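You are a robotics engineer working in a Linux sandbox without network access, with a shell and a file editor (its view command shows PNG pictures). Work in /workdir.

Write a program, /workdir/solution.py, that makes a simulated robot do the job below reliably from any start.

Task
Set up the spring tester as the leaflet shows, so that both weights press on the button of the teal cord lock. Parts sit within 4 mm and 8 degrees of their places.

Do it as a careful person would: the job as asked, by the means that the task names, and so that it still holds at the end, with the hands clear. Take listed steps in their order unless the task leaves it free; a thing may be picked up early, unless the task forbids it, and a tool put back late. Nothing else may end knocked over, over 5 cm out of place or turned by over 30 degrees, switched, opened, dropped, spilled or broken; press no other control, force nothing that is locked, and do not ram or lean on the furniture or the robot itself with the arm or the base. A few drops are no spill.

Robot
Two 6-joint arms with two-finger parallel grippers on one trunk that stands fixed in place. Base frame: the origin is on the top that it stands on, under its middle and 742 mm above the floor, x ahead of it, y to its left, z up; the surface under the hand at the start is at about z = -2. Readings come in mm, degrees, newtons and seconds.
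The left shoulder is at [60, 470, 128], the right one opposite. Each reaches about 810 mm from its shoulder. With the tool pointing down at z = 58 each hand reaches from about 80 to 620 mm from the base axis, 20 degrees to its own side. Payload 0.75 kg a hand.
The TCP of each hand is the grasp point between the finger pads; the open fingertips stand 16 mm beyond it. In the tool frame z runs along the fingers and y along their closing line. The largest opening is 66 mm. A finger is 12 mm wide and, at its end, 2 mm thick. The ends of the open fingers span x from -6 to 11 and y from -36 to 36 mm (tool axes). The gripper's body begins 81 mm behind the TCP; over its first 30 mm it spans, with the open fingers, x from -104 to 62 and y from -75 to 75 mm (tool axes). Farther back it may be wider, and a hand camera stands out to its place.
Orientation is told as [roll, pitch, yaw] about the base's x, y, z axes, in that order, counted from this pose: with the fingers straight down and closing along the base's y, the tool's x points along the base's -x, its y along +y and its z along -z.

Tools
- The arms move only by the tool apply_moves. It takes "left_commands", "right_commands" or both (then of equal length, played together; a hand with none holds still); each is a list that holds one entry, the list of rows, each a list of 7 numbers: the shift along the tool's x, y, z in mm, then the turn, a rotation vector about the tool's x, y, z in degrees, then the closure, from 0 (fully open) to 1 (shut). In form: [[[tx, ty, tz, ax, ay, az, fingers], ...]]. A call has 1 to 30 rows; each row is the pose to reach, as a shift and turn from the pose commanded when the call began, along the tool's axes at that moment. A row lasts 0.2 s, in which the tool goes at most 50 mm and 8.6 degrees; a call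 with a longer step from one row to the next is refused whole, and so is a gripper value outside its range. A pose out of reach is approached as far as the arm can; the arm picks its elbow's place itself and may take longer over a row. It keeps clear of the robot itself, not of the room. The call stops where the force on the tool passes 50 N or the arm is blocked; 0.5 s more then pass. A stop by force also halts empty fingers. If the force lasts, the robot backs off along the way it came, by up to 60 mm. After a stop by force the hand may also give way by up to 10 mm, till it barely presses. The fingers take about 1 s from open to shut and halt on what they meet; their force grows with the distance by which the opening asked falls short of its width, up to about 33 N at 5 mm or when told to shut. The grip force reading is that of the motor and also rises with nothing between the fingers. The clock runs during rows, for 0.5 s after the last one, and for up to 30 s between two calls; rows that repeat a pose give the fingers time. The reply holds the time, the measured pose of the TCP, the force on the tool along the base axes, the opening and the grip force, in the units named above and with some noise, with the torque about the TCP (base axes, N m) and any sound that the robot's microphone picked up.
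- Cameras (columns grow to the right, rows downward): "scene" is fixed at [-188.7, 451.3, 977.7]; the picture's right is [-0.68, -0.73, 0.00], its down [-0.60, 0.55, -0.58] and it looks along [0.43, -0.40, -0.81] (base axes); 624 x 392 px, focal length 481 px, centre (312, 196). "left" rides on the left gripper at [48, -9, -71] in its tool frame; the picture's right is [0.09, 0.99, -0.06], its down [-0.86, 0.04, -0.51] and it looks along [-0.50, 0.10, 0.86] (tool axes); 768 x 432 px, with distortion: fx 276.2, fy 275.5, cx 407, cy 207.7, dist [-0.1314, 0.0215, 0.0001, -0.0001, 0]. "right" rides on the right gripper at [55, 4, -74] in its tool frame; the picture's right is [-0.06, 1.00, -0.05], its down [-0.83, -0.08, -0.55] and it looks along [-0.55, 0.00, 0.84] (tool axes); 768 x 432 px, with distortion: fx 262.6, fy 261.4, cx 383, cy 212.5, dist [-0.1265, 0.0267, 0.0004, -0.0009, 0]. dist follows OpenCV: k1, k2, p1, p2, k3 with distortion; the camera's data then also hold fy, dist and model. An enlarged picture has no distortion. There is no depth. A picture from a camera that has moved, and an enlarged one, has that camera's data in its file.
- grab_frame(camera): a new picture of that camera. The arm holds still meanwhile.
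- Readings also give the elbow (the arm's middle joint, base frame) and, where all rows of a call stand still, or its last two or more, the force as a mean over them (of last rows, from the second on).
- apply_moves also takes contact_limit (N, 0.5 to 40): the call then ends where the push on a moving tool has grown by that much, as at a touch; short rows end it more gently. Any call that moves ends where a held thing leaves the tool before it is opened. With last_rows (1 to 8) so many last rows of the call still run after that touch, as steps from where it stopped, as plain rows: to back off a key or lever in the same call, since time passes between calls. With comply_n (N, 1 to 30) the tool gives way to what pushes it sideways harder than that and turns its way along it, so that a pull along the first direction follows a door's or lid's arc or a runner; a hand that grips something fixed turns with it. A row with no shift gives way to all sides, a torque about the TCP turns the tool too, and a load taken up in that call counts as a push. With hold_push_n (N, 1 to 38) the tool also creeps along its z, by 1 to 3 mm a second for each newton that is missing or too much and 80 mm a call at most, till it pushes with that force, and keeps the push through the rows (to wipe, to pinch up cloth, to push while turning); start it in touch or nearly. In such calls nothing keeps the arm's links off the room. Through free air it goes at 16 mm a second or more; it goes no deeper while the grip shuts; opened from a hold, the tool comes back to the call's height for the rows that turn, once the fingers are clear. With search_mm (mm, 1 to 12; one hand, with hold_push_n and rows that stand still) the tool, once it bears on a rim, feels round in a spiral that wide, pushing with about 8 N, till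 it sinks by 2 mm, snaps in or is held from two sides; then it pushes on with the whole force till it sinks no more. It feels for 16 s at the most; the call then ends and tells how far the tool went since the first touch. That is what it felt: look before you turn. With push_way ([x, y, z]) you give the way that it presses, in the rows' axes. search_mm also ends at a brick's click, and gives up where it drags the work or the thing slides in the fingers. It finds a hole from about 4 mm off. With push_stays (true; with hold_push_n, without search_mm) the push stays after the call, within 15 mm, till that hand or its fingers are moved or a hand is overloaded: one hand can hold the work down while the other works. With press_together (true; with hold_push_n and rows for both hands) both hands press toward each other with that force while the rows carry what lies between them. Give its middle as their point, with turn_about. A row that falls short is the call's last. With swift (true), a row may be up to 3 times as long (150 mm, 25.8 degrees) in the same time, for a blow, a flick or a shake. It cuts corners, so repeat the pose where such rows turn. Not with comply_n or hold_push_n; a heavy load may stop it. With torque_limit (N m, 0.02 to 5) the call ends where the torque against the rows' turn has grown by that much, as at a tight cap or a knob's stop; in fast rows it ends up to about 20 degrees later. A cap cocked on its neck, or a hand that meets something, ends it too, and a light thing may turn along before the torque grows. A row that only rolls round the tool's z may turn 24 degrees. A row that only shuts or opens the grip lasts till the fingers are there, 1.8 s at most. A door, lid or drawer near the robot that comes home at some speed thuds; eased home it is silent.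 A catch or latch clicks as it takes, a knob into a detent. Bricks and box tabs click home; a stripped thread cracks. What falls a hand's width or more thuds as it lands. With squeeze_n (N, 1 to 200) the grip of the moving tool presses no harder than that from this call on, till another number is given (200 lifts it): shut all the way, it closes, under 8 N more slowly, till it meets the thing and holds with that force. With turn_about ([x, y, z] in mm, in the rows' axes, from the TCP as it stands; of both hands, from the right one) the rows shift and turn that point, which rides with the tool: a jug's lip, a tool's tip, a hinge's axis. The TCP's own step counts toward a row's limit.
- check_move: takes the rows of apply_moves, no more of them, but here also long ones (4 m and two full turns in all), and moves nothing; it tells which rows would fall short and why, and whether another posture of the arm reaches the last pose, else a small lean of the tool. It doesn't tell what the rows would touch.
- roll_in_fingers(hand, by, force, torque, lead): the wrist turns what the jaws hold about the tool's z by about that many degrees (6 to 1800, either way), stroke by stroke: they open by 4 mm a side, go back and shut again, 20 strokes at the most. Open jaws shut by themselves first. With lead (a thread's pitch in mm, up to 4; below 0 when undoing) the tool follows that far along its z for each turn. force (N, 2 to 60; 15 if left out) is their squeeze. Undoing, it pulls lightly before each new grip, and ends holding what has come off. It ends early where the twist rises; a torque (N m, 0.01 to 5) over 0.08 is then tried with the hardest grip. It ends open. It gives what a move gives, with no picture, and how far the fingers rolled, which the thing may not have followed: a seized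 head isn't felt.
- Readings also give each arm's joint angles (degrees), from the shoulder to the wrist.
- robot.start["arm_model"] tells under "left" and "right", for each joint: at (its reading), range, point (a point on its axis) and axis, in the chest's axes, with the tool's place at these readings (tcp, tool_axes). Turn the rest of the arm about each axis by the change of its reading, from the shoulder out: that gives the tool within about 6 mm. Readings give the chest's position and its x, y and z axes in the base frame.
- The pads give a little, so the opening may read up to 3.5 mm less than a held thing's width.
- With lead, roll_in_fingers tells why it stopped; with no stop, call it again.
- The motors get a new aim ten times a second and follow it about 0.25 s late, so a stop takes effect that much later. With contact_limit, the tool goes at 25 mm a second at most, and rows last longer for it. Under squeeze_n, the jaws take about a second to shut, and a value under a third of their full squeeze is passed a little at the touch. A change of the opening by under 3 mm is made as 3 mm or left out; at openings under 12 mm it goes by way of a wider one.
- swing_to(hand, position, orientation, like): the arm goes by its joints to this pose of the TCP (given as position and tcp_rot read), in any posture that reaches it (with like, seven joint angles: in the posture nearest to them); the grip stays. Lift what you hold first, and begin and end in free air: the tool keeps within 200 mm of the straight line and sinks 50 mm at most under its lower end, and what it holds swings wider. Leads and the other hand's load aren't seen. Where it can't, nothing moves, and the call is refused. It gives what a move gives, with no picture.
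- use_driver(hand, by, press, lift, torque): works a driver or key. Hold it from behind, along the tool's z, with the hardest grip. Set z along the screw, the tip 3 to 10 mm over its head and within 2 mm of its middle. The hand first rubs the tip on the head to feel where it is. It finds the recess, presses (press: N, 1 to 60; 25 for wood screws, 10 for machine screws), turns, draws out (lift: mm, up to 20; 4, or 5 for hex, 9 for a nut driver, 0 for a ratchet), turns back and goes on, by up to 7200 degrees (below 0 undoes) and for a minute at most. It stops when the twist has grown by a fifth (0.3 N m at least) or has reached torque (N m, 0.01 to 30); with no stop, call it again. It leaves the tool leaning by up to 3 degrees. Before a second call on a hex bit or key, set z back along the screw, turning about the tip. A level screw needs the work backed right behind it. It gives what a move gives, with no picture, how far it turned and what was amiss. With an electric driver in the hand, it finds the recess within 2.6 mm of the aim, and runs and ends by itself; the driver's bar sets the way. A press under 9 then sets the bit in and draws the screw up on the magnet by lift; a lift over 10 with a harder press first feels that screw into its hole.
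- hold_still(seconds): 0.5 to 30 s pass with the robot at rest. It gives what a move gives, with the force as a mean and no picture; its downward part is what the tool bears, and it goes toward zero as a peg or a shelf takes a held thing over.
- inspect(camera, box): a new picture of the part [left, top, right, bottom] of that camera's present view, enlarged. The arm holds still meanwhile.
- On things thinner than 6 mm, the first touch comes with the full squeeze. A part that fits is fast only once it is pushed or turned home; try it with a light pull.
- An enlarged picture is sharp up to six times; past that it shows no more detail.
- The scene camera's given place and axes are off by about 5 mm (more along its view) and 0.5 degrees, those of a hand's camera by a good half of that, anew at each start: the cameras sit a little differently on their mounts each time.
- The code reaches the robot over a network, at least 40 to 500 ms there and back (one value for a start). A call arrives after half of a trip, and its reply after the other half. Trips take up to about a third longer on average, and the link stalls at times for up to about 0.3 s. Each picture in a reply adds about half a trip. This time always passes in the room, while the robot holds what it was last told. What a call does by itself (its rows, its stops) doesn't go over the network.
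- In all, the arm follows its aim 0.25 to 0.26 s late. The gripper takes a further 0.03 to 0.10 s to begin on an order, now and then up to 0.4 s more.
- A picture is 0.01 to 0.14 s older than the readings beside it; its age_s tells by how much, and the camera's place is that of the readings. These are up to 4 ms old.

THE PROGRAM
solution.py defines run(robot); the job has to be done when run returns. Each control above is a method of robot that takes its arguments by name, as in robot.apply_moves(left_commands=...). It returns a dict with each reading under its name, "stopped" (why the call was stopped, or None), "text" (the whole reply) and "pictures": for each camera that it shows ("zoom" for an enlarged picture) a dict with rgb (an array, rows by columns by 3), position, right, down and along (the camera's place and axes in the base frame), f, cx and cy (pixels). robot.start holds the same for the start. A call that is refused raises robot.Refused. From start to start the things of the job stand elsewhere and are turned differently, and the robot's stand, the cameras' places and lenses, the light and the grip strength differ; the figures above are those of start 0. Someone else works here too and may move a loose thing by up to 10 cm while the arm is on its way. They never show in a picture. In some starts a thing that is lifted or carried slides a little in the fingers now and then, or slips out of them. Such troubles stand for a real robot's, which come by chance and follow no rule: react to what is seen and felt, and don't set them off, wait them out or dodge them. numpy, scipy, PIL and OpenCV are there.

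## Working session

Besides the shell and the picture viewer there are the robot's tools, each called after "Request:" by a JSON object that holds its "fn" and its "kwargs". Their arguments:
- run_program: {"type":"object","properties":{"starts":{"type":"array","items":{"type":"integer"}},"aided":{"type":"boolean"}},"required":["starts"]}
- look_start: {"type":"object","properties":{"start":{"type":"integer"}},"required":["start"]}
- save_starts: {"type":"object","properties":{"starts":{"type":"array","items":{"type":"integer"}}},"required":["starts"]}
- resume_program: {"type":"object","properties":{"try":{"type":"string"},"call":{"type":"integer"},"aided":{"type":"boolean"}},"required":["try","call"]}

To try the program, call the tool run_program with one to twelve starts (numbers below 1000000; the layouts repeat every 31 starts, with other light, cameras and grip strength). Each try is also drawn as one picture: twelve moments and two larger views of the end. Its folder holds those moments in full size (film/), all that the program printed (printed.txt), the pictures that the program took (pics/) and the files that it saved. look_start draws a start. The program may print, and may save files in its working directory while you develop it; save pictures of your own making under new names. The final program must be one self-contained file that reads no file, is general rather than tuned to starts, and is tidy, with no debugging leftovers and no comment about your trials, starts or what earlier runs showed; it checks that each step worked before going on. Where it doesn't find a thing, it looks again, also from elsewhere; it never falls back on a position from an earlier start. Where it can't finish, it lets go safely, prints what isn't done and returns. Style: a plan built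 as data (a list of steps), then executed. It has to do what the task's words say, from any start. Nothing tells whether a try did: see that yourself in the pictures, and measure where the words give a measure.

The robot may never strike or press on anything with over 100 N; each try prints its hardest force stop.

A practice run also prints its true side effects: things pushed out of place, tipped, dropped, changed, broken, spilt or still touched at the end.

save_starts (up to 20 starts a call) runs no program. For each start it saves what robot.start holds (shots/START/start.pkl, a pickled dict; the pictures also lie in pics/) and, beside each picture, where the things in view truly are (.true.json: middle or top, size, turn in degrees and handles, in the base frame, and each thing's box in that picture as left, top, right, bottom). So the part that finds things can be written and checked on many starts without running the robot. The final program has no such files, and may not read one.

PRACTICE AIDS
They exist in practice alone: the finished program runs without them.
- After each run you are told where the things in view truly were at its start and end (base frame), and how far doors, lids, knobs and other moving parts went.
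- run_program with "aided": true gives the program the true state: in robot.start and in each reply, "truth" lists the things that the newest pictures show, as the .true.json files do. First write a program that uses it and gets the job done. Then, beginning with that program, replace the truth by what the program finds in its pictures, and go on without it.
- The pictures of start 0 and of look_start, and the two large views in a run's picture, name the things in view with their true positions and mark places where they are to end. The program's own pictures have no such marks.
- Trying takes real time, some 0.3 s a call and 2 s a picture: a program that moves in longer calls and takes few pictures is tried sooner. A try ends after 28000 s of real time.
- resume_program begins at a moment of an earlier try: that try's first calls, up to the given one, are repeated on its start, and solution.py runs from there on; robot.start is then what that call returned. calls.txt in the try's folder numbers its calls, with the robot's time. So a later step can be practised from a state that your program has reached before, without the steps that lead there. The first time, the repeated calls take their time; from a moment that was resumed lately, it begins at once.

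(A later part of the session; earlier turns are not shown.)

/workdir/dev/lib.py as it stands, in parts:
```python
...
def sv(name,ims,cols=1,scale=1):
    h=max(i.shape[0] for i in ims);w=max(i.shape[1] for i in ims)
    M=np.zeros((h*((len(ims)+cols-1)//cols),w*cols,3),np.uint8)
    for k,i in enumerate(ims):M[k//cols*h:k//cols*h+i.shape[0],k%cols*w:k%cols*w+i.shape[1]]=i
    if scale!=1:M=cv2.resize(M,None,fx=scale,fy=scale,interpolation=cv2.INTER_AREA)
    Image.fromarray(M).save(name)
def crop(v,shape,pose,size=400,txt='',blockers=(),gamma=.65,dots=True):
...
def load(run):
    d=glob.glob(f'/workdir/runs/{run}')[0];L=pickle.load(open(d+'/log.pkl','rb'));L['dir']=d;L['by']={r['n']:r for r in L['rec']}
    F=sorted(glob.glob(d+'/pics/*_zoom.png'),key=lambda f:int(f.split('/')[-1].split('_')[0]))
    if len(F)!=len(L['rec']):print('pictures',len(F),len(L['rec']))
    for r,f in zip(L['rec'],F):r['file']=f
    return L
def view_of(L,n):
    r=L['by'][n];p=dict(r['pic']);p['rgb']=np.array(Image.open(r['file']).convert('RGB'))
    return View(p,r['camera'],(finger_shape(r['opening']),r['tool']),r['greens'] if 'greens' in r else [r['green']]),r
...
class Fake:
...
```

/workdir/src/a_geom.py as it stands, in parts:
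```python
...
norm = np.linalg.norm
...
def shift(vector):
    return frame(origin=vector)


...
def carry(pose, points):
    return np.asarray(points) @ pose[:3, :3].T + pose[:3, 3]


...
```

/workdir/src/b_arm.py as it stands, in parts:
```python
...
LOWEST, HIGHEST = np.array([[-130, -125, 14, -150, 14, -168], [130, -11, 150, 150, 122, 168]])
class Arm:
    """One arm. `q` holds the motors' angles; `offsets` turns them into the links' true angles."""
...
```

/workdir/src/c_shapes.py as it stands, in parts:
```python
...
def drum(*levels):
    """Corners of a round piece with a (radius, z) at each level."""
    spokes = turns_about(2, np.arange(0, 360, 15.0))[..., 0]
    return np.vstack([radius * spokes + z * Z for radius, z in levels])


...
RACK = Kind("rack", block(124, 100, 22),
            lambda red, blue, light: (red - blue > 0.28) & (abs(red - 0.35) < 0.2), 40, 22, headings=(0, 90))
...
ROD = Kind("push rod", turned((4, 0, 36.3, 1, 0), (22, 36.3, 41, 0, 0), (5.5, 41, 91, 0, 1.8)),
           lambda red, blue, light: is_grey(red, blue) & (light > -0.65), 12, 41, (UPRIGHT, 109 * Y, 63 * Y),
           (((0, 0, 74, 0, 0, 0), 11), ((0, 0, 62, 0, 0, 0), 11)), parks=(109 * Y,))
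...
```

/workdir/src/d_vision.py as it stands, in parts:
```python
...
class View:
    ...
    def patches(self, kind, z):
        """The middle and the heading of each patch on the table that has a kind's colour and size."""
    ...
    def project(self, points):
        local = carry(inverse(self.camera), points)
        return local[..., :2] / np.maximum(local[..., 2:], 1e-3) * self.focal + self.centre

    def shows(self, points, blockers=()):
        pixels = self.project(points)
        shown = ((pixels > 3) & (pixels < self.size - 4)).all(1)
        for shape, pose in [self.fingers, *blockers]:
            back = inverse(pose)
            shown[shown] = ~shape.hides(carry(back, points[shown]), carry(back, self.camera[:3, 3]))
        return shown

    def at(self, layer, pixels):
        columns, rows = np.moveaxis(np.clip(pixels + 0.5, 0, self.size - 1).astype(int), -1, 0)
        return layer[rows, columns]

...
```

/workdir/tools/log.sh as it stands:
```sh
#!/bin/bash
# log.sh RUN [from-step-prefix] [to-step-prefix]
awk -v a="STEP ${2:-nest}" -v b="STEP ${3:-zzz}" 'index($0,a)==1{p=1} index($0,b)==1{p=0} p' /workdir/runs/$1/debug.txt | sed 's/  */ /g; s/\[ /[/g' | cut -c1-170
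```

Request:
{"fn": "run_program", "kwargs": {"starts": [10,31,32,33,34,35,36,37,38,39,40,42], "aided": true}}

```text
start 10: the program ran to its end; ended at 939 s after 586 calls; force stops 0; side effects: none; picture: runs/017_start10/film.png
truly, at the start (base frame, mm): tester base middle [310.0, 131.0, 6.0], turned -113.0 degrees; brass nest middle [129.0, 80.0, 5.0], turned -144.0 degrees; cord lock middle [411.0, 33.0, 2.0], turned 45.0 degrees; tester post middle [175.0, 297.0, 39.0], turned 25.0 degrees; tester post middle [210.0, 334.0, 39.0], turned 78.0 degrees; guide bridge middle [309.0, -41.0, 4.0], turned 76.0 degrees; push rod middle [233.0, -72.0, 42.0], turned -47.0 degrees; ring weight middle [403.0, -110.0, 6.0], turned -79.0 degrees; ring weight middle [47.0, -108.0, 6.0], turned 32.0 degrees; teal lock button middle [403.0, 25.0, 2.0], slid to -0.0 (shut 0.0, open 4.0); tester rack middle [223.0, 287.0, 8.0], turned -43.0 degrees; leaflet middle [589.0, 133.0, 129.0], turned -93.0 degrees; large lock barrel middle [175.0, -377.0, 22.0], turned -9.0 degrees
truly, at the end (base frame, mm): tester base middle [310.0, 131.0, 6.0], turned -113.0 degrees; brass nest middle [310.0, 131.0, 17.0], turned -104.0 degrees; cord lock middle [310.0, 131.0, 24.0], turned 52.0 degrees; tester post middle [294.0, 93.0, 35.0], turned 32.0 degrees; tester post middle [326.0, 170.0, 35.0], turned 144.0 degrees; guide bridge middle [310.0, 131.0, 62.0], turned 67.0 degrees; push rod middle [311.0, 132.0, 83.0], turned -23.0 degrees; ring weight middle [311.0, 132.0, 106.0], turned -38.0 degrees; ring weight middle [311.0, 132.0, 88.0], turned 71.0 degrees; large lock barrel middle [238.0, -419.0, 22.0], turned -24.0 degrees; large lock barrel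 middle [206.0, -398.0, 22.0], turned -69.0 degrees; large lock barrel middle [175.0, -377.0, 22.0], turned -9.0 degrees; barrel rack middle [206.0, -398.0, 6.0], turned -34.0 degrees; leaflet middle [505.0, -569.0, 129.0], turned -45.0 degrees; tester rack middle [223.0, 287.0, 8.0], turned -43.0 degrees; teal lock button middle [310.0, 131.0, 34.0], slid to 1.3 (shut 0.0, open 4.0)
truly, parts that move: teal lock button slides from 0 (shut) to 4 (open) mm: -0 at the start, -0 to 1.3 on the way, 1.3 at the end
The spring tester is set up.

start 31: the program ran to its end; ended at 841 s after 506 calls; force stops 0; side effects: none; picture: runs/017_start31/film.png
truly, at the start (base frame, mm): tester base middle [85.0, 132.0, 7.0], turned -62.0 degrees; brass nest middle [316.0, 24.0, 6.0], turned -153.0 degrees; cord lock middle [250.0, 152.0, 3.0], turned -35.0 degrees; tester post middle [308.0, 350.0, 40.0], turned -25.0 degrees; tester post middle [354.0, 368.0, 40.0], turned -52.0 degrees; guide bridge middle [384.0, 136.0, 5.0], turned 19.0 degrees; push rod middle [289.0, 318.0, 44.0], turned -3.0 degrees; ring weight middle [156.0, -151.0, 7.0], turned 64.0 degrees; ring weight middle [216.0, -34.0, 7.0], turned -130.0 degrees; leaflet middle [484.0, -556.0, 131.0], turned -97.0 degrees; barrel rack middle [220.0, -333.0, 7.0], turned -54.0 degrees; large lock barrel middle [197.0, -303.0, 24.0], turned -29.0 degrees; tester rack middle [346.0, 320.0, 9.0], turned -68.0 degrees; teal lock button middle [241.0, 159.0, 3.0], slid to -0.0 (shut 0.0, open 4.0)
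truly, at the end (base frame, mm): tester base middle [85.0, 132.0, 7.0], turned -62.0 degrees; brass nest middle [85.0, 131.0, 18.0], turned -166.0 degrees; cord lock middle [85.0, 131.0, 26.0], turned 13.0 degrees; tester post middle [105.0, 95.0, 36.0], turned -49.0 degrees; tester post middle [66.0, 169.0, 36.0], turned -121.0 degrees; guide bridge middle [86.0, 132.0, 63.0], turned -63.0 degrees; push rod middle [86.0, 132.0, 85.0], turned -55.0 degrees; ring weight middle [87.0, 132.0, 107.0], turned 110.0 degrees; ring weight middle [87.0, 132.0, 89.0], turned -147.0 degrees; large lock barrel middle [242.0, -364.0, 24.0], turned -44.0 degrees; leaflet middle [484.0, -556.0, 131.0], turned -97.0 degrees; large lock barrel middle [220.0, -333.0, 24.0], turned -89.0 degrees; tester rack middle [345.0, 321.0, 9.0], turned -67.0 degrees; barrel rack middle [220.0, -333.0, 7.0], turned -54.0 degrees; large lock barrel middle [197.0, -303.0, 24.0], turned -29.0 degrees; button rack middle [132.0, -665.0, 7.0], turned -102.0 degrees
truly, parts that move: teal lock button slides from 0 (shut) to 4 (open) mm: -0 at the start, -0 to 1.3 on the way, 1.3 at the end
The spring tester is set up.

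start 32: the program ran to its end; ended at 27 s after 21 calls; force stops 0; side effects: none; picture: runs/017_start32/film.png
truly, at the start (base frame, mm): tester base middle [232.0, 82.0, 4.0], turned -88.0 degrees; brass nest middle [156.0, 240.0, 3.0], turned -152.0 degrees; cord lock middle [289.0, 91.0, 1.0], turned -42.0 degrees; tester post middle [275.0, 329.0, 37.0], turned -178.0 degrees; tester post middle [324.0, 320.0, 37.0], turned 37.0 degrees; guide bridge middle [362.0, 151.0, 2.0], turned -108.0 degrees; push rod middle [429.0, 281.0, 41.0], turned 118.0 degrees; ring weight middle [357.0, -87.0, 4.0], turned 7.0 degrees; ring weight middle [446.0, 79.0, 4.0], turned -110.0 degrees; teal lock button middle [280.0, 98.0, 1.0], slid to -0.0 (shut 0.0, open 4.0); tester rack middle [291.0, 283.0, 6.0], turned -101.0 degrees; leaflet middle [607.0, 73.0, 128.0], turned -94.0 degrees; large lock barrel middle [189.0, -300.0, 21.0], turned -94.0 degrees; large lock barrel middle [171.0, -334.0, 21.0], turned -154.0 degrees; barrel rack middle [171.0, -334.0, 4.0], turned -119.0 degrees; large lock barrel middle [153.0, -367.0, 21.0], turned -109.0 degrees
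truly, at the end (base frame, mm): tester base middle [232.0, 82.0, 4.0], turned -88.0 degrees; brass nest middle [156.0, 240.0, 3.0], turned -152.0 degrees; cord lock middle [289.0, 91.0, 1.0], turned -42.0 degrees; tester post middle [275.0, 329.0, 37.0], turned -178.0 degrees; tester post middle [324.0, 320.0, 37.0], turned 37.0 degrees; guide bridge middle [362.0, 151.0, 2.0], turned -108.0 degrees; push rod middle [429.0, 281.0, 41.0], turned 118.0 degrees; ring weight middle [357.0, -87.0, 4.0], turned 7.0 degrees; ring weight middle [446.0, 79.0, 4.0], turned -110.0 degrees; leaflet middle [607.0, 73.0, 128.0], turned -94.0 degrees; teal lock button middle [280.0, 98.0, 1.0], slid to -0.0 (shut 0.0, open 4.0); tester rack middle [291.0, 283.0, 6.0], turned -101.0 degrees; large lock barrel middle [189.0, -300.0, 21.0], turned -94.0 degrees; large lock barrel middle [171.0, -334.0, 21.0], turned -154.0 degrees; barrel rack middle [171.0, -334.0, 4.0], turned -119.0 degrees; large lock barrel middle [153.0, -367.0, 21.0], turned -109.0 degrees
truly, parts that move: teal lock button slides from 0 (shut) to 4 (open) mm: -0 at the start, -0 to -0 on the way, -0 at the end
raise both hands: the right arm stopped: stopped in row 28 (right hand): the arm was blocked; the commanded pose is now the measured one
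raise both hands: the right arm fell short of its goal
raise both hands: row 1 steps farther than a row can; nothing moved
raise both hands: row 1 steps farther than a row can; nothing moved
raise both hands: row 1 steps farther than a row can; nothing moved
raise both hands: row 1 steps farther than a row can; nothing moved
raise both hands: row 1 steps farther than a row can; nothing moved
take both hands away: row 1 steps farther than a row can; nothing moved
take both hands away: row 1 steps farther than a row can; nothing moved
Not done: raise both hands; measure the arms against the base; find the parts; nest into the base's pocket; cord lock into the nest, button up; first post into the base; second post into the base; bridge onto the posts; push rod through the bridge; first weight onto the rod; second weight onto the rod; check the tester from the side; take both hands away

start 33: the program crashed; ended at 2627 s after 1308 calls; force stops 0; side effects: none; picture: runs/017_start33/film.png
truly, at the start (base frame, mm): tester base middle [170.0, -63.0, 6.0], turned -48.0 degrees; brass nest middle [381.0, 81.0, 5.0], turned -73.0 degrees; cord lock middle [322.0, -85.0, 2.0], turned 53.0 degrees; tester post middle [231.0, 282.0, 39.0], turned 127.0 degrees; tester post middle [280.0, 272.0, 39.0], turned 54.0 degrees; guide bridge middle [377.0, -110.0, 4.0], turned 77.0 degrees; push rod middle [175.0, 75.0, 42.0], turned 157.0 degrees; ring weight middle [331.0, -36.0, 6.0], turned 6.0 degrees; ring weight middle [212.0, -189.0, 6.0], turned -50.0 degrees; teal lock button middle [315.0, -94.0, 2.0], slid to -0.0 (shut 0.0, open 4.0); tester rack middle [248.0, 236.0, 8.0], turned -101.0 degrees; large lock barrel middle [283.0, -335.0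, 22.0], turned -98.0 degrees; large lock barrel middle [263.0, -367.0, 22.0], turned -158.0 degrees; barrel rack middle [263.0, -367.0, 6.0], turned -123.0 degrees; leaflet middle [607.0, 55.0, 129.0], turned -91.0 degrees; large lock barrel middle [242.0, -399.0, 22.0], turned -113.0 degrees
truly, at the end (base frame, mm): tester base middle [170.0, -63.0, 6.0], turned -48.0 degrees; brass nest middle [170.0, -63.0, 17.0], turned -135.0 degrees; cord lock middle [170.0, -63.0, 25.0], turned -138.0 degrees; tester post middle [198.0, -94.0, 35.0], turned 147.0 degrees; tester post middle [141.0, -32.0, 35.0], turned 21.0 degrees; guide bridge middle [170.0, -63.0, 62.0], turned 133.0 degrees; push rod middle [175.0, 75.0, 42.0], turned 157.0 degrees; ring weight middle [331.0, -36.0, 6.0], turned 6.0 degrees; ring weight middle [212.0, -189.0, 6.0], turned -50.0 degrees; teal lock button middle [170.0, -63.0, 36.0], slid to -0.0 (shut 0.0, open 4.0); leaflet middle [607.0, 55.0, 129.0], turned -91.0 degrees; tester rack middle [247.0, 236.0, 8.0], turned -101.0 degrees; large lock barrel middle [242.0, -399.0, 22.0], turned -113.0 degrees; large lock barrel middle [263.0, -367.0, 22.0], turned -158.0 degrees; large lock barrel middle [283.0, -335.0, 22.0], turned -98.0 degrees; leaflet middle [520.0, -528.0, 129.0], turned -101.0 degrees
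truly, parts that move: teal lock button slides from 0 (shut) to 4 (open) mm: -0 at the start, -0 to -0 on the way, -0 at the end
push rod through the bridge: the fingers do not hold the push rod
push rod through the bridge: the push rod is nowhere to be seen
push rod through the bridge: the push rod is nowhere to be seen
push rod through the bridge: the push rod is nowhere to be seen
push rod through the bridge: the fingers do not hold the push rod
push rod through the bridge: the push rod is nowhere to be seen
push rod through the bridge: the fingers do not hold the push rod
lay the part down: the fingers do not hold the push rod
Traceback (most recent call last):
  File "solution.py", line 1475, in run
    try:_run(_Robot(robot))
        ~~~~^^^^^^^^^^^^^^^
  File "solution.py", line 1381, in run
    attempt(job, Step("lay the part down", Job.set_aside), 2)
    ~~~~~~~^^^^^^^^^^^^^^^^^^^^^^^^^^^^^^^^^^^^^^^^^^^^^^^^^^
  File "solution.py", line 1464, in attempt
    r=_attempt(job,step,*a)
  File "solution.py", line 1369, in attempt
    step.action(job, *step.details)
    ~~~~~~~~~~~^^^^^^^^^^^^^^^^^^^^
  File "solution.py", line 1328, in set_aside
    options = [self.tool_for(pose, 30) for pose in self.world.free_poses(self.held)]
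                                                   ~~~~~~~~~~~~~~~~~~~~~^^^^^^^^^^^
  File "solution.py", line 850, in free_poses
    merit = np.where(room > thing.shape.radius + 8, np.minimum(room, 80) - 0.15 * norm(places - (230, 0, 0), axis=1), -np.inf)
                            ^^^^^^^^^^^
AttributeError: 'NoneType' object has no attribute 'shape'

start 34: the program ran to its end; ended at 886 s after 518 calls; force stops 0; side effects: none; picture: runs/017_start34/film.png
truly, at the start (base frame, mm): tester base middle [162.0, 150.0, 1.0], turned 31.0 degrees; brass nest middle [187.0, -9.0, 0.0], turned 154.0 degrees; cord lock middle [408.0, 285.0, -2.0], turned -40.0 degrees; tester post middle [284.0, 374.0, 34.0], turned -172.0 degrees; tester post middle [316.0, 335.0, 34.0], turned -42.0 degrees; guide bridge middle [281.0, 9.0, -1.0], turned -120.0 degrees; push rod middle [361.0, -50.0, 38.0], turned 13.0 degrees; ring weight middle [363.0, 140.0, 1.0], turned 1.0 degrees; ring weight middle [240.0, -159.0, 1.0], turned 88.0 degrees; leaflet middle [547.0, 4.0, 125.0], turned -102.0 degrees; tester rack middle [268.0, 328.0, 3.0], turned -141.0 degrees; teal lock button middle [399.0, 292.0, -2.0], slid to -0.0 (shut 0.0, open 4.0); large lock barrel middle [244.0, -307.0, 18.0], turned -121.0 degrees; large lock barrel middle [212.0, -328.0, 18.0], turned 179.0 degrees; barrel rack middle [212.0, -328.0, 1.0], turned -146.0 degrees; large lock barrel middle [180.0, -349.0, 18.0], turned -136.0 degrees
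truly, at the end (base frame, mm): tester base middle [162.0, 150.0, 1.0], turned 31.0 degrees; brass nest middle [162.0, 150.0, 12.0], turned 156.0 degrees; cord lock middle [162.0, 150.0, 20.0], turned -1.0 degrees; tester post middle [198.0, 172.0, 30.0], turned 144.0 degrees; tester post middle [126.0, 128.0, 30.0], turned -95.0 degrees; guide bridge middle [162.0, 150.0, 57.0], turned -149.0 degrees; push rod middle [162.0, 149.0, 79.0], turned -33.0 degrees; ring weight middle [162.0, 149.0, 83.0], turned -14.0 degrees; ring weight middle [162.0, 149.0, 101.0], turned -136.0 degrees; leaflet middle [408.0, -554.0, 125.0], turned -118.0 degrees; large lock barrel middle [244.0, -307.0, 18.0], turned -121.0 degrees; tester rack middle [267.0, 328.0, 3.0], turned -141.0 degrees; large lock barrel middle [212.0, -328.0, 18.0], turned 179.0 degrees; barrel rack middle [212.0, -328.0, 1.0], turned -146.0 degrees; teal lock button middle [162.0, 150.0, 30.0], slid to 1.4 (shut 0.0, open 4.0)
truly, parts that move: teal lock button slides from 0 (shut) to 4 (open) mm: -0 at the start, -0 to 1.4 on the way, 1.4 at the end
The spring tester is set up.

start 35: the program ran to its end; ended at 1118 s after 524 calls; force stops 0; side effects: none; picture: runs/017_start35/film.png
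truly, at the start (base frame, mm): tester base middle [157.0, -58.0, 0.0], turned -82.0 degrees; brass nest middle [171.0, -275.0, -1.0], turned 152.0 degrees; cord lock middle [251.0, 223.0, -3.0], turned -136.0 degrees; tester post middle [314.0, 191.0, 33.0], turned -18.0 degrees; tester post middle [360.0, 171.0, 33.0], turned 91.0 degrees; guide bridge middle [357.0, -231.0, -2.0], turned -113.0 degrees; push rod middle [394.0, 78.0, 37.0], turned -98.0 degrees; ring weight middle [289.0, -99.0, 0.0], turned -150.0 degrees; ring weight middle [363.0, -111.0, 0.0], turned 168.0 degrees; tester rack middle [320.0, 143.0, 2.0], turned -114.0 degrees; teal lock button middle [260.0, 231.0, -3.0], slid to -0.0 (shut 0.0, open 4.0); leaflet middle [587.0, -131.0, 124.0], turned -90.0 degrees
truly, at the end (base frame, mm): tester base middle [157.0, -58.0, 0.0], turned -82.0 degrees; brass nest middle [157.0, -58.0, 11.0], turned 176.0 degrees; cord lock middle [157.0, -58.0, 19.0], turned -158.0 degrees; tester post middle [151.0, -16.0, 29.0], turned -55.0 degrees; tester post middle [163.0, -99.0, 29.0], turned 54.0 degrees; guide bridge middle [157.0, -57.0, 56.0], turned -82.0 degrees; push rod middle [157.0, -57.0, 78.0], turned -136.0 degrees; ring weight middle [157.0, -56.0, 100.0], turned -127.0 degrees; ring weight middle [157.0, -56.0, 82.0], turned -169.0 degrees; large lock barrel middle [249.0, -498.0, 17.0], turned -71.0 degrees; large lock barrel middle [246.0, -536.0, 17.0], turned -131.0 degrees; barrel rack middle [246.0, -536.0, 0.0], turned -96.0 degrees; large lock barrel middle [242.0, -574.0, 17.0], turned -86.0 degrees; leaflet middle [522.0, -634.0, 124.0], turned -70.0 degrees; tester rack middle [320.0, 142.0, 2.0], turned -114.0 degrees
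truly, parts that move: teal lock button slides from 0 (shut) to 4 (open) mm: -0 at the start, -0 to 1.4 on the way, 1.4 at the end
The spring tester is set up.

start 36: the program ran to its end; ended at 872 s after 492 calls; force stops 0; side effects: none; picture: runs/017_start36/film.png
truly, at the start (base frame, mm): tester base middle [284.0, 76.0, 1.0], turned 11.0 degrees; brass nest middle [92.0, -2.0, 0.0], turned 48.0 degrees; cord lock middle [278.0, -55.0, -3.0], turned 134.0 degrees; tester post middle [253.0, 249.0, 34.0], turned -20.0 degrees; tester post middle [302.0, 259.0, 34.0], turned -114.0 degrees; guide bridge middle [85.0, -158.0, -1.0], turned 54.0 degrees; push rod middle [158.0, 259.0, 38.0], turned -163.0 degrees; ring weight middle [167.0, 49.0, 1.0], turned -160.0 degrees; ring weight middle [376.0, -97.0, 1.0], turned -128.0 degrees; teal lock button middle [286.0, -64.0, -3.0], slid to -0.0 (shut 0.0, open 4.0); leaflet middle [509.0, 201.0, 125.0], turned -78.0 degrees; tester rack middle [286.0, 213.0, 3.0], turned -79.0 degrees; large lock barrel middle [230.0, -355.0, 18.0], turned -22.0 degrees; large lock barrel middle [256.0, -383.0, 18.0], turned -82.0 degrees; barrel rack middle [256.0, -383.0, 1.0], turned -47.0 degrees; large lock barrel middle [282.0, -411.0, 18.0], turned -37.0 degrees
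truly, at the end (base frame, mm): tester base middle [284.0, 76.0, 1.0], turned 11.0 degrees; brass nest middle [284.0, 76.0, 12.0], turned 46.0 degrees; cord lock middle [284.0, 76.0, 20.0], turned -3.0 degrees; tester post middle [325.0, 85.0, 30.0], turned -21.0 degrees; tester post middle [243.0, 68.0, 30.0], turned -140.0 degrees; guide bridge middle [284.0, 77.0, 57.0], turned 11.0 degrees; push rod middle [283.0, 77.0, 78.0], turned -162.0 degrees; ring weight middle [283.0, 77.0, 83.0], turned -103.0 degrees; ring weight middle [282.0, 77.0, 101.0], turned -101.0 degrees; large lock barrel middle [282.0, -411.0, 18.0], turned -37.0 degrees; large lock barrel middle [256.0, -383.0, 18.0], turned -82.0 degrees; large lock barrel middle [230.0, -355.0, 18.0], turned -22.0 degrees; barrel rack middle [256.0, -383.0, 1.0], turned -47.0 degrees; leaflet middle [509.0, 201.0, 125.0], turned -78.0 degrees; tester rack middle [287.0, 212.0, 3.0], turned -79.0 degrees; leaflet middle [615.0, -529.0, 125.0], turned -86.0 degrees
truly, parts that move: teal lock button slides from 0 (shut) to 4 (open) mm: -0 at the start, -0 to 1.2 on the way, 1.2 at the end
The spring tester is set up.

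start 37: the program ran to its end; ended at 846 s after 510 calls; force stops 0; side effects: none; picture: runs/017_start37/film.png
truly, at the start (base frame, mm): tester base middle [138.0, -10.0, 6.0], turned -155.0 degrees; brass nest middle [279.0, -241.0, 5.0], turned -163.0 degrees; cord lock middle [284.0, -55.0, 17.0], turned -26.0 degrees; tester post middle [276.0, 226.0, 39.0], turned -20.0 degrees; tester post middle [323.0, 244.0, 39.0], turned -53.0 degrees; guide bridge middle [282.0, 1.0, 4.0], turned 102.0 degrees; push rod middle [70.0, 116.0, 43.0], turned 176.0 degrees; ring weight middle [405.0, -150.0, 6.0], turned -164.0 degrees; ring weight middle [366.0, 45.0, 6.0], turned 79.0 degrees; teal lock button middle [284.0, -44.0, 17.0], slid to -0.0 (shut 0.0, open 4.0); leaflet middle [555.0, 71.0, 130.0], turned -83.0 degrees; tester rack middle [314.0, 196.0, 8.0], turned -70.0 degrees; large lock barrel middle [252.0, -433.0, 23.0], turned -29.0 degrees
truly, at the end (base frame, mm): tester base middle [138.0, -10.0, 6.0], turned -155.0 degrees; brass nest middle [138.0, -9.0, 17.0], turned -140.0 degrees; cord lock middle [138.0, -9.0, 25.0], turned 10.0 degrees; tester post middle [101.0, -28.0, 35.0], turned -16.0 degrees; tester post middle [176.0, 8.0, 35.0], turned -93.0 degrees; guide bridge middle [139.0, -10.0, 62.0], turned 25.0 degrees; push rod middle [139.0, -11.0, 84.0], turned -115.0 degrees; ring weight middle [139.0, -11.0, 106.0], turned -124.0 degrees; ring weight middle [139.0, -12.0, 88.0], turned 57.0 degrees; large lock barrel middle [274.0, -464.0, 23.0], turned -89.0 degrees; large lock barrel middle [252.0, -433.0, 23.0], turned -29.0 degrees; large lock barrel middle [297.0, -494.0, 23.0], turned -44.0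 degrees; barrel rack middle [274.0, -464.0, 6.0], turned -54.0 degrees; leaflet middle [533.0, -575.0, 130.0], turned -86.0 degrees; tester rack middle [313.0, 197.0, 8.0], turned -70.0 degrees
truly, parts that move: teal lock button slides from 0 (shut) to 4 (open) mm: -0 at the start, -0 to 1.3 on the way, 1.3 at the end
The spring tester is set up.

start 38: the program ran to its end; ended at 1114 s after 529 calls; force stops 0; side effects: none; picture: runs/017_start38/film.png
truly, at the start (base frame, mm): tester base middle [204.0, -109.0, 5.0], turned 78.0 degrees; brass nest middle [69.0, -153.0, 4.0], turned -78.0 degrees; cord lock middle [254.0, -177.0, 2.0], turned 149.0 degrees; tester post middle [155.0, 224.0, 38.0], turned 45.0 degrees; tester post middle [201.0, 243.0, 38.0], turned 177.0 degrees; guide bridge middle [231.0, 72.0, 3.0], turned 176.0 degrees; push rod middle [321.0, -71.0, 42.0], turned -3.0 degrees; ring weight middle [342.0, -177.0, 5.0], turned -23.0 degrees; ring weight middle [245.0, -274.0, 5.0], turned -108.0 degrees; leaflet middle [497.0, 111.0, 129.0], turned -98.0 degrees; large lock barrel middle [200.0, -389.0, 22.0], turned -63.0 degrees; barrel rack middle [201.0, -426.0, 5.0], turned -88.0 degrees; tester rack middle [194.0, 194.0, 7.0], turned -68.0 degrees; teal lock button middle [263.0, -183.0, 2.0], slid to -0.0 (shut 0.0, open 4.0); leaflet middle [494.0, -677.0, 129.0], turned -88.0 degrees
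truly, at the end (base frame, mm): tester base middle [204.0, -109.0, 5.0], turned 78.0 degrees; brass nest middle [204.0, -110.0, 16.0], turned -90.0 degrees; cord lock middle [204.0, -110.0, 24.0], turned 167.0 degrees; tester post middle [213.0, -69.0, 34.0], turned 86.0 degrees; tester post middle [196.0, -151.0, 34.0], turned -144.0 degrees; guide bridge middle [204.0, -110.0, 61.0], turned -102.0 degrees; push rod middle [203.0, -110.0, 83.0], turned 14.0 degrees; ring weight middle [202.0, -111.0, 105.0], turned -22.0 degrees; ring weight middle [202.0, -111.0, 87.0], turned -91.0 degrees; large lock barrel middle [201.0, -426.0, 22.0], turned -123.0 degrees; large lock barrel middle [200.0, -389.0, 22.0], turned -63.0 degrees; large lock barrel middle [203.0, -464.0, 22.0], turned -78.0 degrees; barrel rack middle [201.0, -426.0, 5.0], turned -88.0 degrees; leaflet middle [494.0, -677.0, 129.0], turned -88.0 degrees; tester rack middle [194.0, 195.0, 7.0], turned -67.0 degrees; leaflet middle [497.0, 111.0, 129.0], turned -98.0 degrees
truly, parts that move: teal lock button slides from 0 (shut) to 4 (open) mm: -0 at the start, -0 to 1.3 on the way, 1.3 at the end
The spring tester is set up.

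start 39: the program ran to its end; ended at 1147 s after 669 calls; force stops 0; side effects: none; picture: runs/017_start39/film.png
truly, at the start (base frame, mm): tester base middle [229.0, 55.0, 5.0], turned -141.0 degrees; brass nest middle [330.0, 150.0, 4.0], turned 39.0 degrees; cord lock middle [91.0, 258.0, 1.0], turned -89.0 degrees; tester post middle [153.0, 240.0, 38.0], turned 155.0 degrees; tester post middle [201.0, 254.0, 38.0], turned -140.0 degrees; guide bridge middle [321.0, -65.0, 3.0], turned 29.0 degrees; push rod middle [291.0, 257.0, 41.0], turned -158.0 degrees; ring weight middle [326.0, -165.0, 5.0], turned -127.0 degrees; ring weight middle [206.0, -213.0, 5.0], turned -89.0 degrees; large lock barrel middle [334.0, -328.0, 21.0], turned -18.0 degrees; leaflet middle [614.0, -492.0, 128.0], turned -98.0 degrees; large lock barrel middle [300.0, -310.0, 21.0], turned -63.0 degrees; barrel rack middle [300.0, -310.0, 5.0], turned -28.0 degrees; leaflet middle [477.0, 259.0, 128.0], turned -71.0 degrees; large lock barrel middle [267.0, -292.0, 21.0], turned -3.0 degrees; button rack middle [372.0, -708.0, 5.0], turned -79.0 degrees
truly, at the end (base frame, mm): tester base middle [229.0, 55.0, 5.0], turned -141.0 degrees; brass nest middle [229.0, 55.0, 16.0], turned 28.0 degrees; cord lock middle [229.0, 55.0, 23.0], turned 24.0 degrees; tester post middle [196.0, 29.0, 34.0], turned 148.0 degrees; tester post middle [261.0, 82.0, 34.0], turned -148.0 degrees; guide bridge middle [228.0, 55.0, 61.0], turned 39.0 degrees; push rod middle [228.0, 55.0, 82.0], turned 174.0 degrees; ring weight middle [228.0, 54.0, 87.0], turned -105.0 degrees; ring weight middle [227.0, 54.0, 105.0], turned -79.0 degrees; large lock barrel middle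 [334.0, -328.0, 21.0], turned -18.0 degrees; large lock barrel middle [300.0, -310.0, 21.0], turned -63.0 degrees; leaflet middle [477.0, 259.0, 128.0], turned -71.0 degrees; large lock barrel middle [267.0, -292.0, 21.0], turned -3.0 degrees; barrel rack middle [300.0, -310.0, 5.0], turned -28.0 degrees; leaflet middle [614.0, -492.0, 128.0], turned -98.0 degrees; tester rack middle [188.0, 208.0, 7.0], turned -73.0 degrees
truly, parts that move: teal lock button slides from 0 (shut) to 4 (open) mm: -0 at the start, -0 to 1.2 on the way, 1.2 at the end
nest into the base's pocket: the left arm stopped: stopped in row 8 (left hand): the held thing left the tool; the commanded pose is now the measured one
The spring tester is set up.

start 40: the program ran to its end; ended at 1055 s after 546 calls; force stops 0; side effects: none; picture: runs/017_start40/film.png
truly, at the start (base frame, mm): tester base middle [254.0, -49.0, 6.0], turned -156.0 degrees; brass nest middle [125.0, -118.0, 5.0], turned 117.0 degrees; cord lock middle [375.0, -88.0, 2.0], turned 43.0 degrees; tester post middle [174.0, 247.0, 39.0], turned 41.0 degrees; tester post middle [224.0, 246.0, 39.0], turned 47.0 degrees; guide bridge middle [401.0, -150.0, 4.0], turned -7.0 degrees; push rod middle [412.0, 27.0, 42.0], turned 161.0 degrees; ring weight middle [316.0, -242.0, 6.0], turned 9.0 degrees; ring weight middle [378.0, -322.0, 6.0], turned 82.0 degrees; leaflet middle [568.0, 66.0, 129.0], turned -90.0 degrees; tester rack middle [198.0, 205.0, 8.0], turned -92.0 degrees; teal lock button middle [367.0, -96.0, 2.0], slid to -0.0 (shut 0.0, open 4.0); large lock barrel middle [283.0, -479.0, 22.0], turned -83.0 degrees; large lock barrel middle [272.0, -515.0, 22.0], turned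 -143.0 degrees; barrel rack middle [272.0, -515.0, 6.0], turned -108.0 degrees; large lock barrel middle [260.0, -551.0, 22.0], turned -98.0 degrees
truly, at the end (base frame, mm): tester base middle [254.0, -49.0, 6.0], turned -156.0 degrees; brass nest middle [254.0, -49.0, 17.0], turned 112.0 degrees; cord lock middle [254.0, -48.0, 24.0], turned -22.0 degrees; tester post middle [216.0, -66.0, 35.0], turned 112.0 degrees; tester post middle [293.0, -31.0, 35.0], turned 42.0 degrees; guide bridge middle [254.0, -49.0, 62.0], turned 24.0 degrees; push rod middle [254.0, -49.0, 83.0], turned 141.0 degrees; ring weight middle [253.0, -49.0, 106.0], turned 32.0 degrees; ring weight middle [253.0, -49.0, 88.0], turned 122.0 degrees; large lock barrel middle [283.0, -479.0, 22.0], turned -83.0 degrees; large lock barrel middle [272.0, -515.0, 22.0], turned -143.0 degrees; large lock barrel middle [260.0, -551.0, 22.0], turned -98.0 degrees; barrel rack middle [272.0, -515.0, 6.0], turned -108.0 degrees; tester rack middle [198.0, 205.0, 8.0], turned -92.0 degrees
truly, parts that move: teal lock button slides from 0 (shut) to 4 (open) mm: -0 at the start, -0 to 1.3 on the way, 1.3 at the end
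second weight onto the rod: the fingers do not hold the weight
The spring tester is set up.

start 42: the program ran to its end; ended at 990 s after 541 calls; force stops 0; side effects: none; picture: runs/017_start42/film.png
truly, at the start (base frame, mm): tester base middle [261.0, -78.0, 7.0], turned 70.0 degrees; brass nest middle [124.0, -80.0, 6.0], turned -99.0 degrees; cord lock middle [319.0, -101.0, 4.0], turned -170.0 degrees; tester post middle [321.0, 200.0, 40.0], turned -147.0 degrees; tester post middle [370.0, 192.0, 40.0], turned 98.0 degrees; guide bridge middle [279.0, -243.0, 5.0], turned -159.0 degrees; push rod middle [212.0, 175.0, 44.0], turned -166.0 degrees; ring weight middle [62.0, -263.0, 8.0], turned -146.0 degrees; ring weight middle [168.0, -219.0, 8.0], turned 101.0 degrees; tester rack middle [338.0, 155.0, 9.0], turned -100.0 degrees; teal lock button middle [330.0, -99.0, 4.0], slid to -0.0 (shut 0.0, open 4.0); leaflet middle [560.0, -102.0, 131.0], turned -98.0 degrees; large lock barrel middle [259.0, -438.0, 24.0], turned -73.0 degrees; large lock barrel middle [254.0, -476.0, 24.0], turned -133.0 degrees; barrel rack middle [254.0, -476.0, 7.0], turned -98.0 degrees; large lock barrel middle [249.0, -513.0, 24.0], turned -88.0 degrees
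truly, at the end (base frame, mm): tester base middle [261.0, -78.0, 7.0], turned 70.0 degrees; brass nest middle [261.0, -78.0, 18.0], turned -120.0 degrees; cord lock middle [261.0, -78.0, 26.0], turned 40.0 degrees; tester post middle [275.0, -38.0, 36.0], turned -171.0 degrees; tester post middle [247.0, -118.0, 36.0], turned 59.0 degrees; guide bridge middle [261.0, -78.0, 63.0], turned -110.0 degrees; push rod middle [260.0, -78.0, 85.0], turned -179.0 degrees; ring weight middle [259.0, -79.0, 108.0], turned -164.0 degrees; ring weight middle [260.0, -79.0, 89.0], turned 96.0 degrees; large lock barrel middle [259.0, -438.0, 24.0], turned -73.0 degrees; large lock barrel middle [254.0, -476.0, 24.0], turned -133.0 degrees; large lock barrel middle [249.0, -513.0, 24.0], turned -88.0 degrees; barrel rack middle [254.0, -476.0, 7.0], turned -98.0 degrees; leaflet middle [473.0, -726.0, 131.0], turned -113.0 degrees; tester rack middle [338.0, 155.0, 9.0], turned -100.0 degrees
truly, parts that move: teal lock button slides from 0 (shut) to 4 (open) mm: -0 at the start, -0 to 1.3 on the way, 1.3 at the end
second weight onto the rod: the right arm stopped: stopped in row 8 (right hand): the held thing left the tool; the commanded pose is now the measured one
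The spring tester is set up.
```

```bash
cd /workdir && head -12 runs/017_start32/debug.txt | cut -c1-160; cat > /tmp/a.py <<'EOF'
exec(open('/workdir/dev/lib.py').read())
L=pickle.load(open('runs/017_start32/log.pkl','rb'));s=L['start']
for side in('left','right'):
    a=Arm(Fake(s),side);print(side,s[side+'_position'],s[side+'_tcp_rot'],s[side+'_joint angles'],a.q)
for m in L['mot'][:4]:print(m['n'],m['side'],m['q0'].round(),m['q1'].round(),m['aims'][-1].round(),len(m['aims']))
print(s['arm_model']['right']['range'])
for d in sorted(glob.glob('runs/01[467]*')):
    s=pickle.load(open(d+'/log.pkl','rb'))['start']
    for side in('left','right'):
        q=Arm(Fake(s),side).q
        if ((q<LOWEST)|(q>HIGHEST)).any() or abs(q[3])>20 or s[side+'_position'][2]<180:print(d,side,s[side+'_position'],s[side+'_tcp_rot'],q.round())
EOF
python3 /tmp/a.py; head -c 1500 runs/017_start32/calls.txt
```

```text
STEP raise both hands call 0 t 0.0 cpu 0
  go 2 left [320. 423. 330.] [-10. -94.  75.   0. 109. -10.] off [ 0.3  1.8 -0. ]
   !! 4 stopped in row 28 (right hand): the arm was blocked; the commanded pose is now the measured one []
  TROUBLE 4 the right arm stopped: stopped in row 28 (right hand): the arm was blocked; the commanded pose is now the measured one
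  go 5 left [320. 423. 330.] [-10. -94.  75.  -0. 108. -10.] off [ 1.4  1.7 -0.1]
  TROUBLE 7 the right arm fell short of its goal
  go 8 left [320. 423. 330.] [-10. -94.  75.   0. 108. -10.] off [ 1.   1.3 -0.1]
  go 10 left [320. 423. 330.] [-10. -94.  75.   0. 109. -10.] off [-0.4  0.2 -0.4]
  go 12 left [320. 423. 330.] [-10. -94.  75.   0. 109. -10.] off [ 0.1 -0.1 -0.7]
  go 14 left [320. 423. 330.] [-10. -94.  75.   0. 109. -10.] off [-0.  -0.2 -0.3]
  go 16 left [320. 423. 330.] [-10. -94.  75.  -0. 109. -10.] off [-0.4  1.1  0. ]
STEP take both hands away call 17 t 14.7 cpu 1
left [323.4, 386.0, 268.9] [0.3, 1.1, -0.1] [17.7, -14.5, 0.0, 97.8, 0.0, 97.9, 17.5] [-17.65 -93.26  86.52  -0.05  97.87 -17.55]
right [286.8, 16.1, 199.1] [-1.4, 0.8, 0.7] [65.0, 52.3, 0.0, 11.1, 0.1, 118.2, 64.3] [ 64.94 -26.55   0.     0.13 118.15  64.28]
2 left [-18. -93.  87.  -0.  98. -18.] [-10. -94.  75.   0. 109. -10.] [-10. -94.  74.   0. 109. -10.] 6
5 left [-10. -94.  75.   0. 109. -10.] [-10. -94.  75.  -0. 108. -10.] [-10. -94.  74.   0. 109. -10.] 4
7 right [ 50. -37.   8.   0. 118.  50.] [ 50. -35.   4.   0. 120.  50.] [ 10. -94.  74.  -0. 109.  10.] 21
8 left [-10. -94.  75.  -0. 108. -10.] [-10. -94.  75.   0. 108. -10.] [-10. -94.  74.   0. 109. -10.] 4
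[[-175.0, 175.0], [-104.0, 70.0], [0.0, 0.0], [2.0, 178.0], [-175.0, 175.0], [-105.0, 126.0], [-175.0, 175.0]]
runs/016_start14 right [287.4, 10.7, 201.1] [-1.3, 0.7, 0.4] [ 65. -33.  12.   0. 112.  64.]
runs/016_start18 right [286.5, 5.0, 210.6] [-1.2, 0.6, 0.6] [ 65. -35.  14.   0. 112.  64.]
runs/017_start32 right [286.8, 16.1, 199.1] [-1.4, 0.8, 0.7] [ 65. -27.   0.   0. 118.  64.]
1 0.9 s swing_to
2 2.8 s apply_moves
3 3.8 s swing_to
4 10.6 s apply_moves
5 12.1 s apply_moves
6 13.4 s swing_to
7 14.7 s apply_moves
8 16.3 s apply_moves
9 18.0 s apply_moves
10 19.8 s apply_moves
11 21.6 s apply_moves
12 23.4 s apply_moves
13 25.1 s apply_moves
14 26.9 s apply_moves
```

```bash
cd /workdir && grep "examine [0-9]* push rod 0.[4-9]" runs/017_start33/debug.txt | sed 's/  */ /g' | cut -c1-110 | head -12; tools/log.sh 017_start33 "push rod" | grep -v "examine\| go " | head -24; tools/log.sh 017_start40 "second weight" | grep -v "examine" | head -22
```

```text
 examine 261 push rod 0.65 at [334.7 -31. 17.9] z[-0.01 -0.05 1. ] err [ 159.7 -106. -24.1]
 examine 865 push rod 0.53 at [336.1 -31. 16.4] z[ 0.01 -0. 1. ] err [ 161.1 -106. -25.6]
 examine 1058 push rod 0.55 at [332.5 -31.6 15.3] z[ 0.03 -0.02 1. ] err [ 157.5 -106.6 -26.7]
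 examine 1290 push rod 0.55 at [332.6 -31.7 14.4] z[ 0.05 -0.01 1. ] err [ 157.6 -106.7 -27.6]
STEP push rod through the bridge call 486 t 1029.9 cpu 183
 plan push rod right 0.2 lean 10.0 [56. -48. 67. 4. 64. -46.] None 0.9 s
 sight 490 push rod True 0.47 [1.78 -2.51 1.83 -0.67 0.19 0.07] at [336.3 -32.1 16. ] z[-0.01 -0.04 1. ] err [161.3 -107.1 -26. ]
 plan push rod right 0.1 lean 10.0 [56. -47. 67. 4. 65. -46.] None 0.8 s
 settle 1 [-0.47 -0.64 1.5 ] [-0.08 -0.03 0.06]
 line 492 [-0.4 -0.47 -1.59] [0.5, 0.1, -1.3]
 settle 3 [-0.3 0.41 -0.49] [0.15 0.02 0.03]
 TROUBLE 497 the fingers do not hold the push rod
 SEEK push rod
 TROUBLE 672 the push rod is nowhere to be seen
 SEEK push rod
 TROUBLE 844 the push rod is nowhere to be seen
 SEEK push rod
 TROUBLE 1010 the push rod is nowhere to be seen
 SEEK push rod
 plan push rod right 0.4 lean 7.0 [59. -47. 67. -2. 64. 13.] None 0.7 s
 sight 1065 push rod True 0.45 [3.58 -2.07 5.66 -0.2 -0.59 -0.3 ] at [336.9 -32.7 17.2] z[0.02 -0.02 1. ] err [161.9 -107.7 -24.8]
 plan push rod right 0.1 lean 8.0 [58. -47. 66. -3. 64. 14.] None 0.7 s
 settle 1 [-0.91 0.02 0.53] [-0.04 0.17 -0.16]
 line 1067 [-0.3 -0.89 -1.44] [-2.6, -4.4, -0.8]
 settle 3 [0.42 0.47 -0.23] [-0.01 -0.13 -0. ]
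 TROUBLE 1072 the fingers do not hold the push rod
 SEEK push rod
 TROUBLE 1242 the push rod is nowhere to be seen
STEP second weight onto the rod call 476 t 934.1 cpu 113
 plan weight right 0.7 lean 9.0 [41. -74. 116. 2. 37. 14.] None 0.4 s
 go 477 right [310. -244. 48.] [42. -78. 114. 2. 43. 14.] off [-0.5 2.5 0.2]
 sight 479 weight True 0.71 [1.74 1.07 2.53 -0.7 0.74 0.26] at [310.7 -243.6 4.6] z[0. -0.01 1. ] err [-5.3 -1.6 -1.4]
 plan weight right 0.3 lean 8.0 [41. -73. 115. 2. 39. 13.] None 0.4 s
 settle 2 [0.69 0.55 0.54] [-0.02 -0.2 0.05]
 line 482 [0.55 -0.13 0.92] [0.3, -1.1, -0.3]
 settle 1 [-0.48 0.04 -0.09] [-0.11 0.05 0.22]
 TROUBLE 485 the fingers do not hold the weight
 SEEK weight
 go 489 right [250. -309. 273.] [41. -106. 97. 1. 88. 12.] off [-1.4 -0.1 -1.8]
 plan weight right 0.7 lean 8.0 [38. -62. 98. 10. 46. -40.] None 0.4 s
 go 498 right [366. -199. 49.] [38. -65. 96. 9. 51. -39.] off [0.3 0.1 -0.5]
 sight 501 weight True 0.6 [-1.4 0.71 1.39 -0.09 0.42 0.05] at [364.7 -199.3 4.6] z[0.01 -0. 1. ] err [-5.3 -1.3 -1.4]
 plan weight right 0.4 lean 8.0 [38. -62. 98. 10. 47. -40.] None 0.4 s
 settle 2 [-0.47 -0.61 -0.29] [-0.19 0.02 0.15]
 line 504 [0.41 0.28 -0.42] [1.7, 2.1, -1.4]
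 settle 0 [0.41 0.28 -0.42] [-0.1 -0.03 0.59]
 grip 509 4 0.58 [0.14 -1.06 -0.42 -0.35 1.38 0.04] 42.9 at [365.9 -200.7 35.8] z[0.02 0.02 1. ] err [-4.1 -1.7 -1.2]
 go 510 right [244. -25. 172.] [65. -60. 64. 8. 77. -35.] off [-0.4 1.1 0.4]
 sight 512 push rod True 0.61 [-0.16 -0.34 -1.75 -0.61 0.67 0. ] at [248.1 -51.1 85.2] z[0.02 0.01 1. ] err [-5.9 -2.1 0.2]
 grip 513 4 0.63 [-0.01 -0.02 0.07 -0.18 -0.01 0.03] 42.9 at [244. -24.7 156.7] z[0. -0.01 1. ] err [-4. -1.7 0.7]
```

View /workdir/runs/017_start32/film.png

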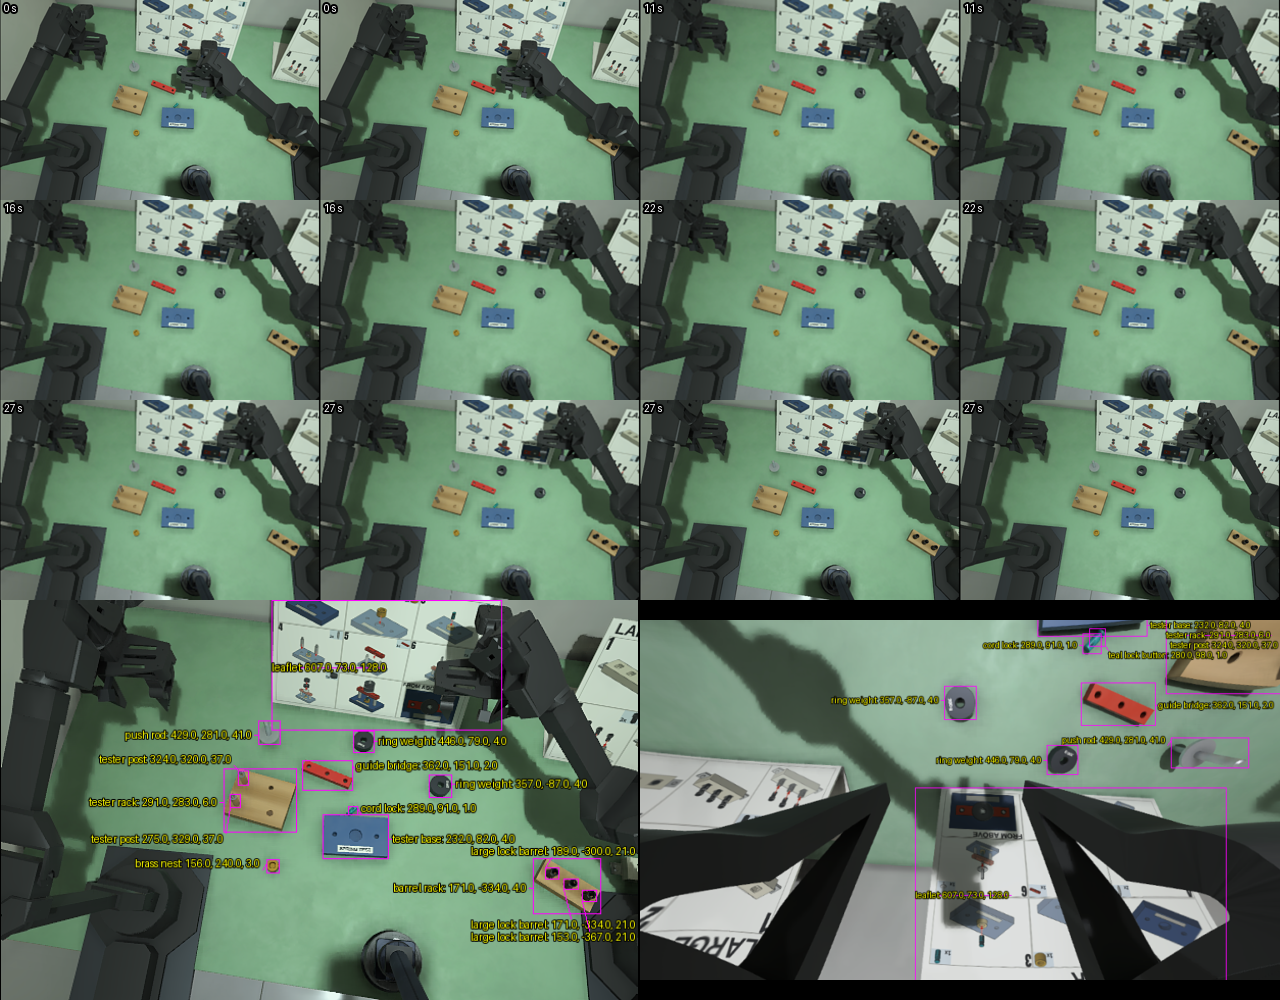

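```bash
cd /workdir && cat > /tmp/a.py <<'EOF'
exec(open('/workdir/dev/lib.py').read())
L=load('017_start33')
P=shift((175,75,-3))
ws=[r['n'] for r in L['rec'] if r['wide'] and 80<r['n']<300]
ims=[];ims2=[]
for n in ws:
    v,r=view_of(L,n)
    if not v.shows(np.array([[175,75,40.]])).all() or len(ims)>=6:continue
    red,blue,light=np.moveaxis(v.tints,2,0)
    ims.append(crop(v,RACK.shape,shift((175,75,25)),240,f'{n} {r["side"]}',dots=False,gamma=1))
    print(n,np.median(v.greens,0),np.median(v.at(v.tints,v.project(carry(P,drum((14,41))))),0),[a[:2].round().tolist() for a,b in v.patches(ROD,r['table']+38)][:5])
    v.image[ROD.colour(red,blue,light)]=(255,0,255)
    ims2.append(crop(v,RACK.shape,shift((175,75,25)),240,'',dots=False,gamma=1))
sv('v/a.png',ims+ims2,len(ims))
print([(r['n'],round(max(f['score'] for f in r['fits']),2)) for r in L['rec'] if r['fits'] and r['fits'][0]['kind']=='push rod' and norm(r['fits'][0]['start'][:2,3]-(175,75))<40][:10])
print([(n,p[:3,3].round(),round(s,2)) for n,p,s in L['survey']['things']])
EOF
python3 /tmp/a.py
```

```text
83 [-0.16 -0.13  5.36] [ 0.17  0.01 -0.74] [[-30.0, 162.0], [147.0, -63.0], [42.0, -3.0], [177.0, 69.0], [0.0, 42.0]]
105 [-0.16 -0.13  5.36] [0.12 0.13 0.11] [[177.0, 78.0], [465.0, -294.0], [-30.0, -78.0], [-30.0, 48.0], [-18.0, 192.0]]
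117 [-0.16 -0.13  5.36] [0.16 0.13 0.2 ] [[174.0, 78.0], [336.0, -27.0], [645.0, -198.0], [615.0, -297.0], [453.0, -411.0]]
124 [-0.16 -0.13  5.36] [ 0.15  0.07 -0.09] [[177.0, 78.0], [504.0, 246.0], [492.0, -123.0], [-30.0, 264.0], [9.0, -39.0]]
138 [-0.17 -0.13  5.38] [ 0.15  0.07 -0.19] [[174.0, 81.0], [159.0, -369.0], [507.0, 123.0], [216.0, -192.0], [501.0, 81.0]]
143 [-0.17 -0.13  5.38] [ 0.15  0.07 -0.15] [[174.0, 75.0], [678.0, 87.0], [222.0, -192.0], [-30.0, -102.0], [540.0, -138.0]]
[]
[('base', array([174., -60.,  -4.]), np.float64(0.85)), ('rack', array([248., 241.,   0.]), np.float64(0.81)), ('bridge', array([ 381., -106.,   -4.]), np.float64(0.83)), ('weight', array([ 217., -187.,   -8.]), np.float64(0.78)), ('weight', array([176.,  79.,  20.]), np.float64(0.6)), ('push rod', array([335., -29., -28.]), np.float64(0.65)), ('nest', array([383.,  87.,  -0.]), np.float64(0.7)), ('post', array([280., 276.,  15.]), np.float64(0.78)), ('post', array([231., 285.,  15.]), np.float64(0.71)), ('cord lock', array([330., -75.,   1.]), np.float64(0.81))]
```

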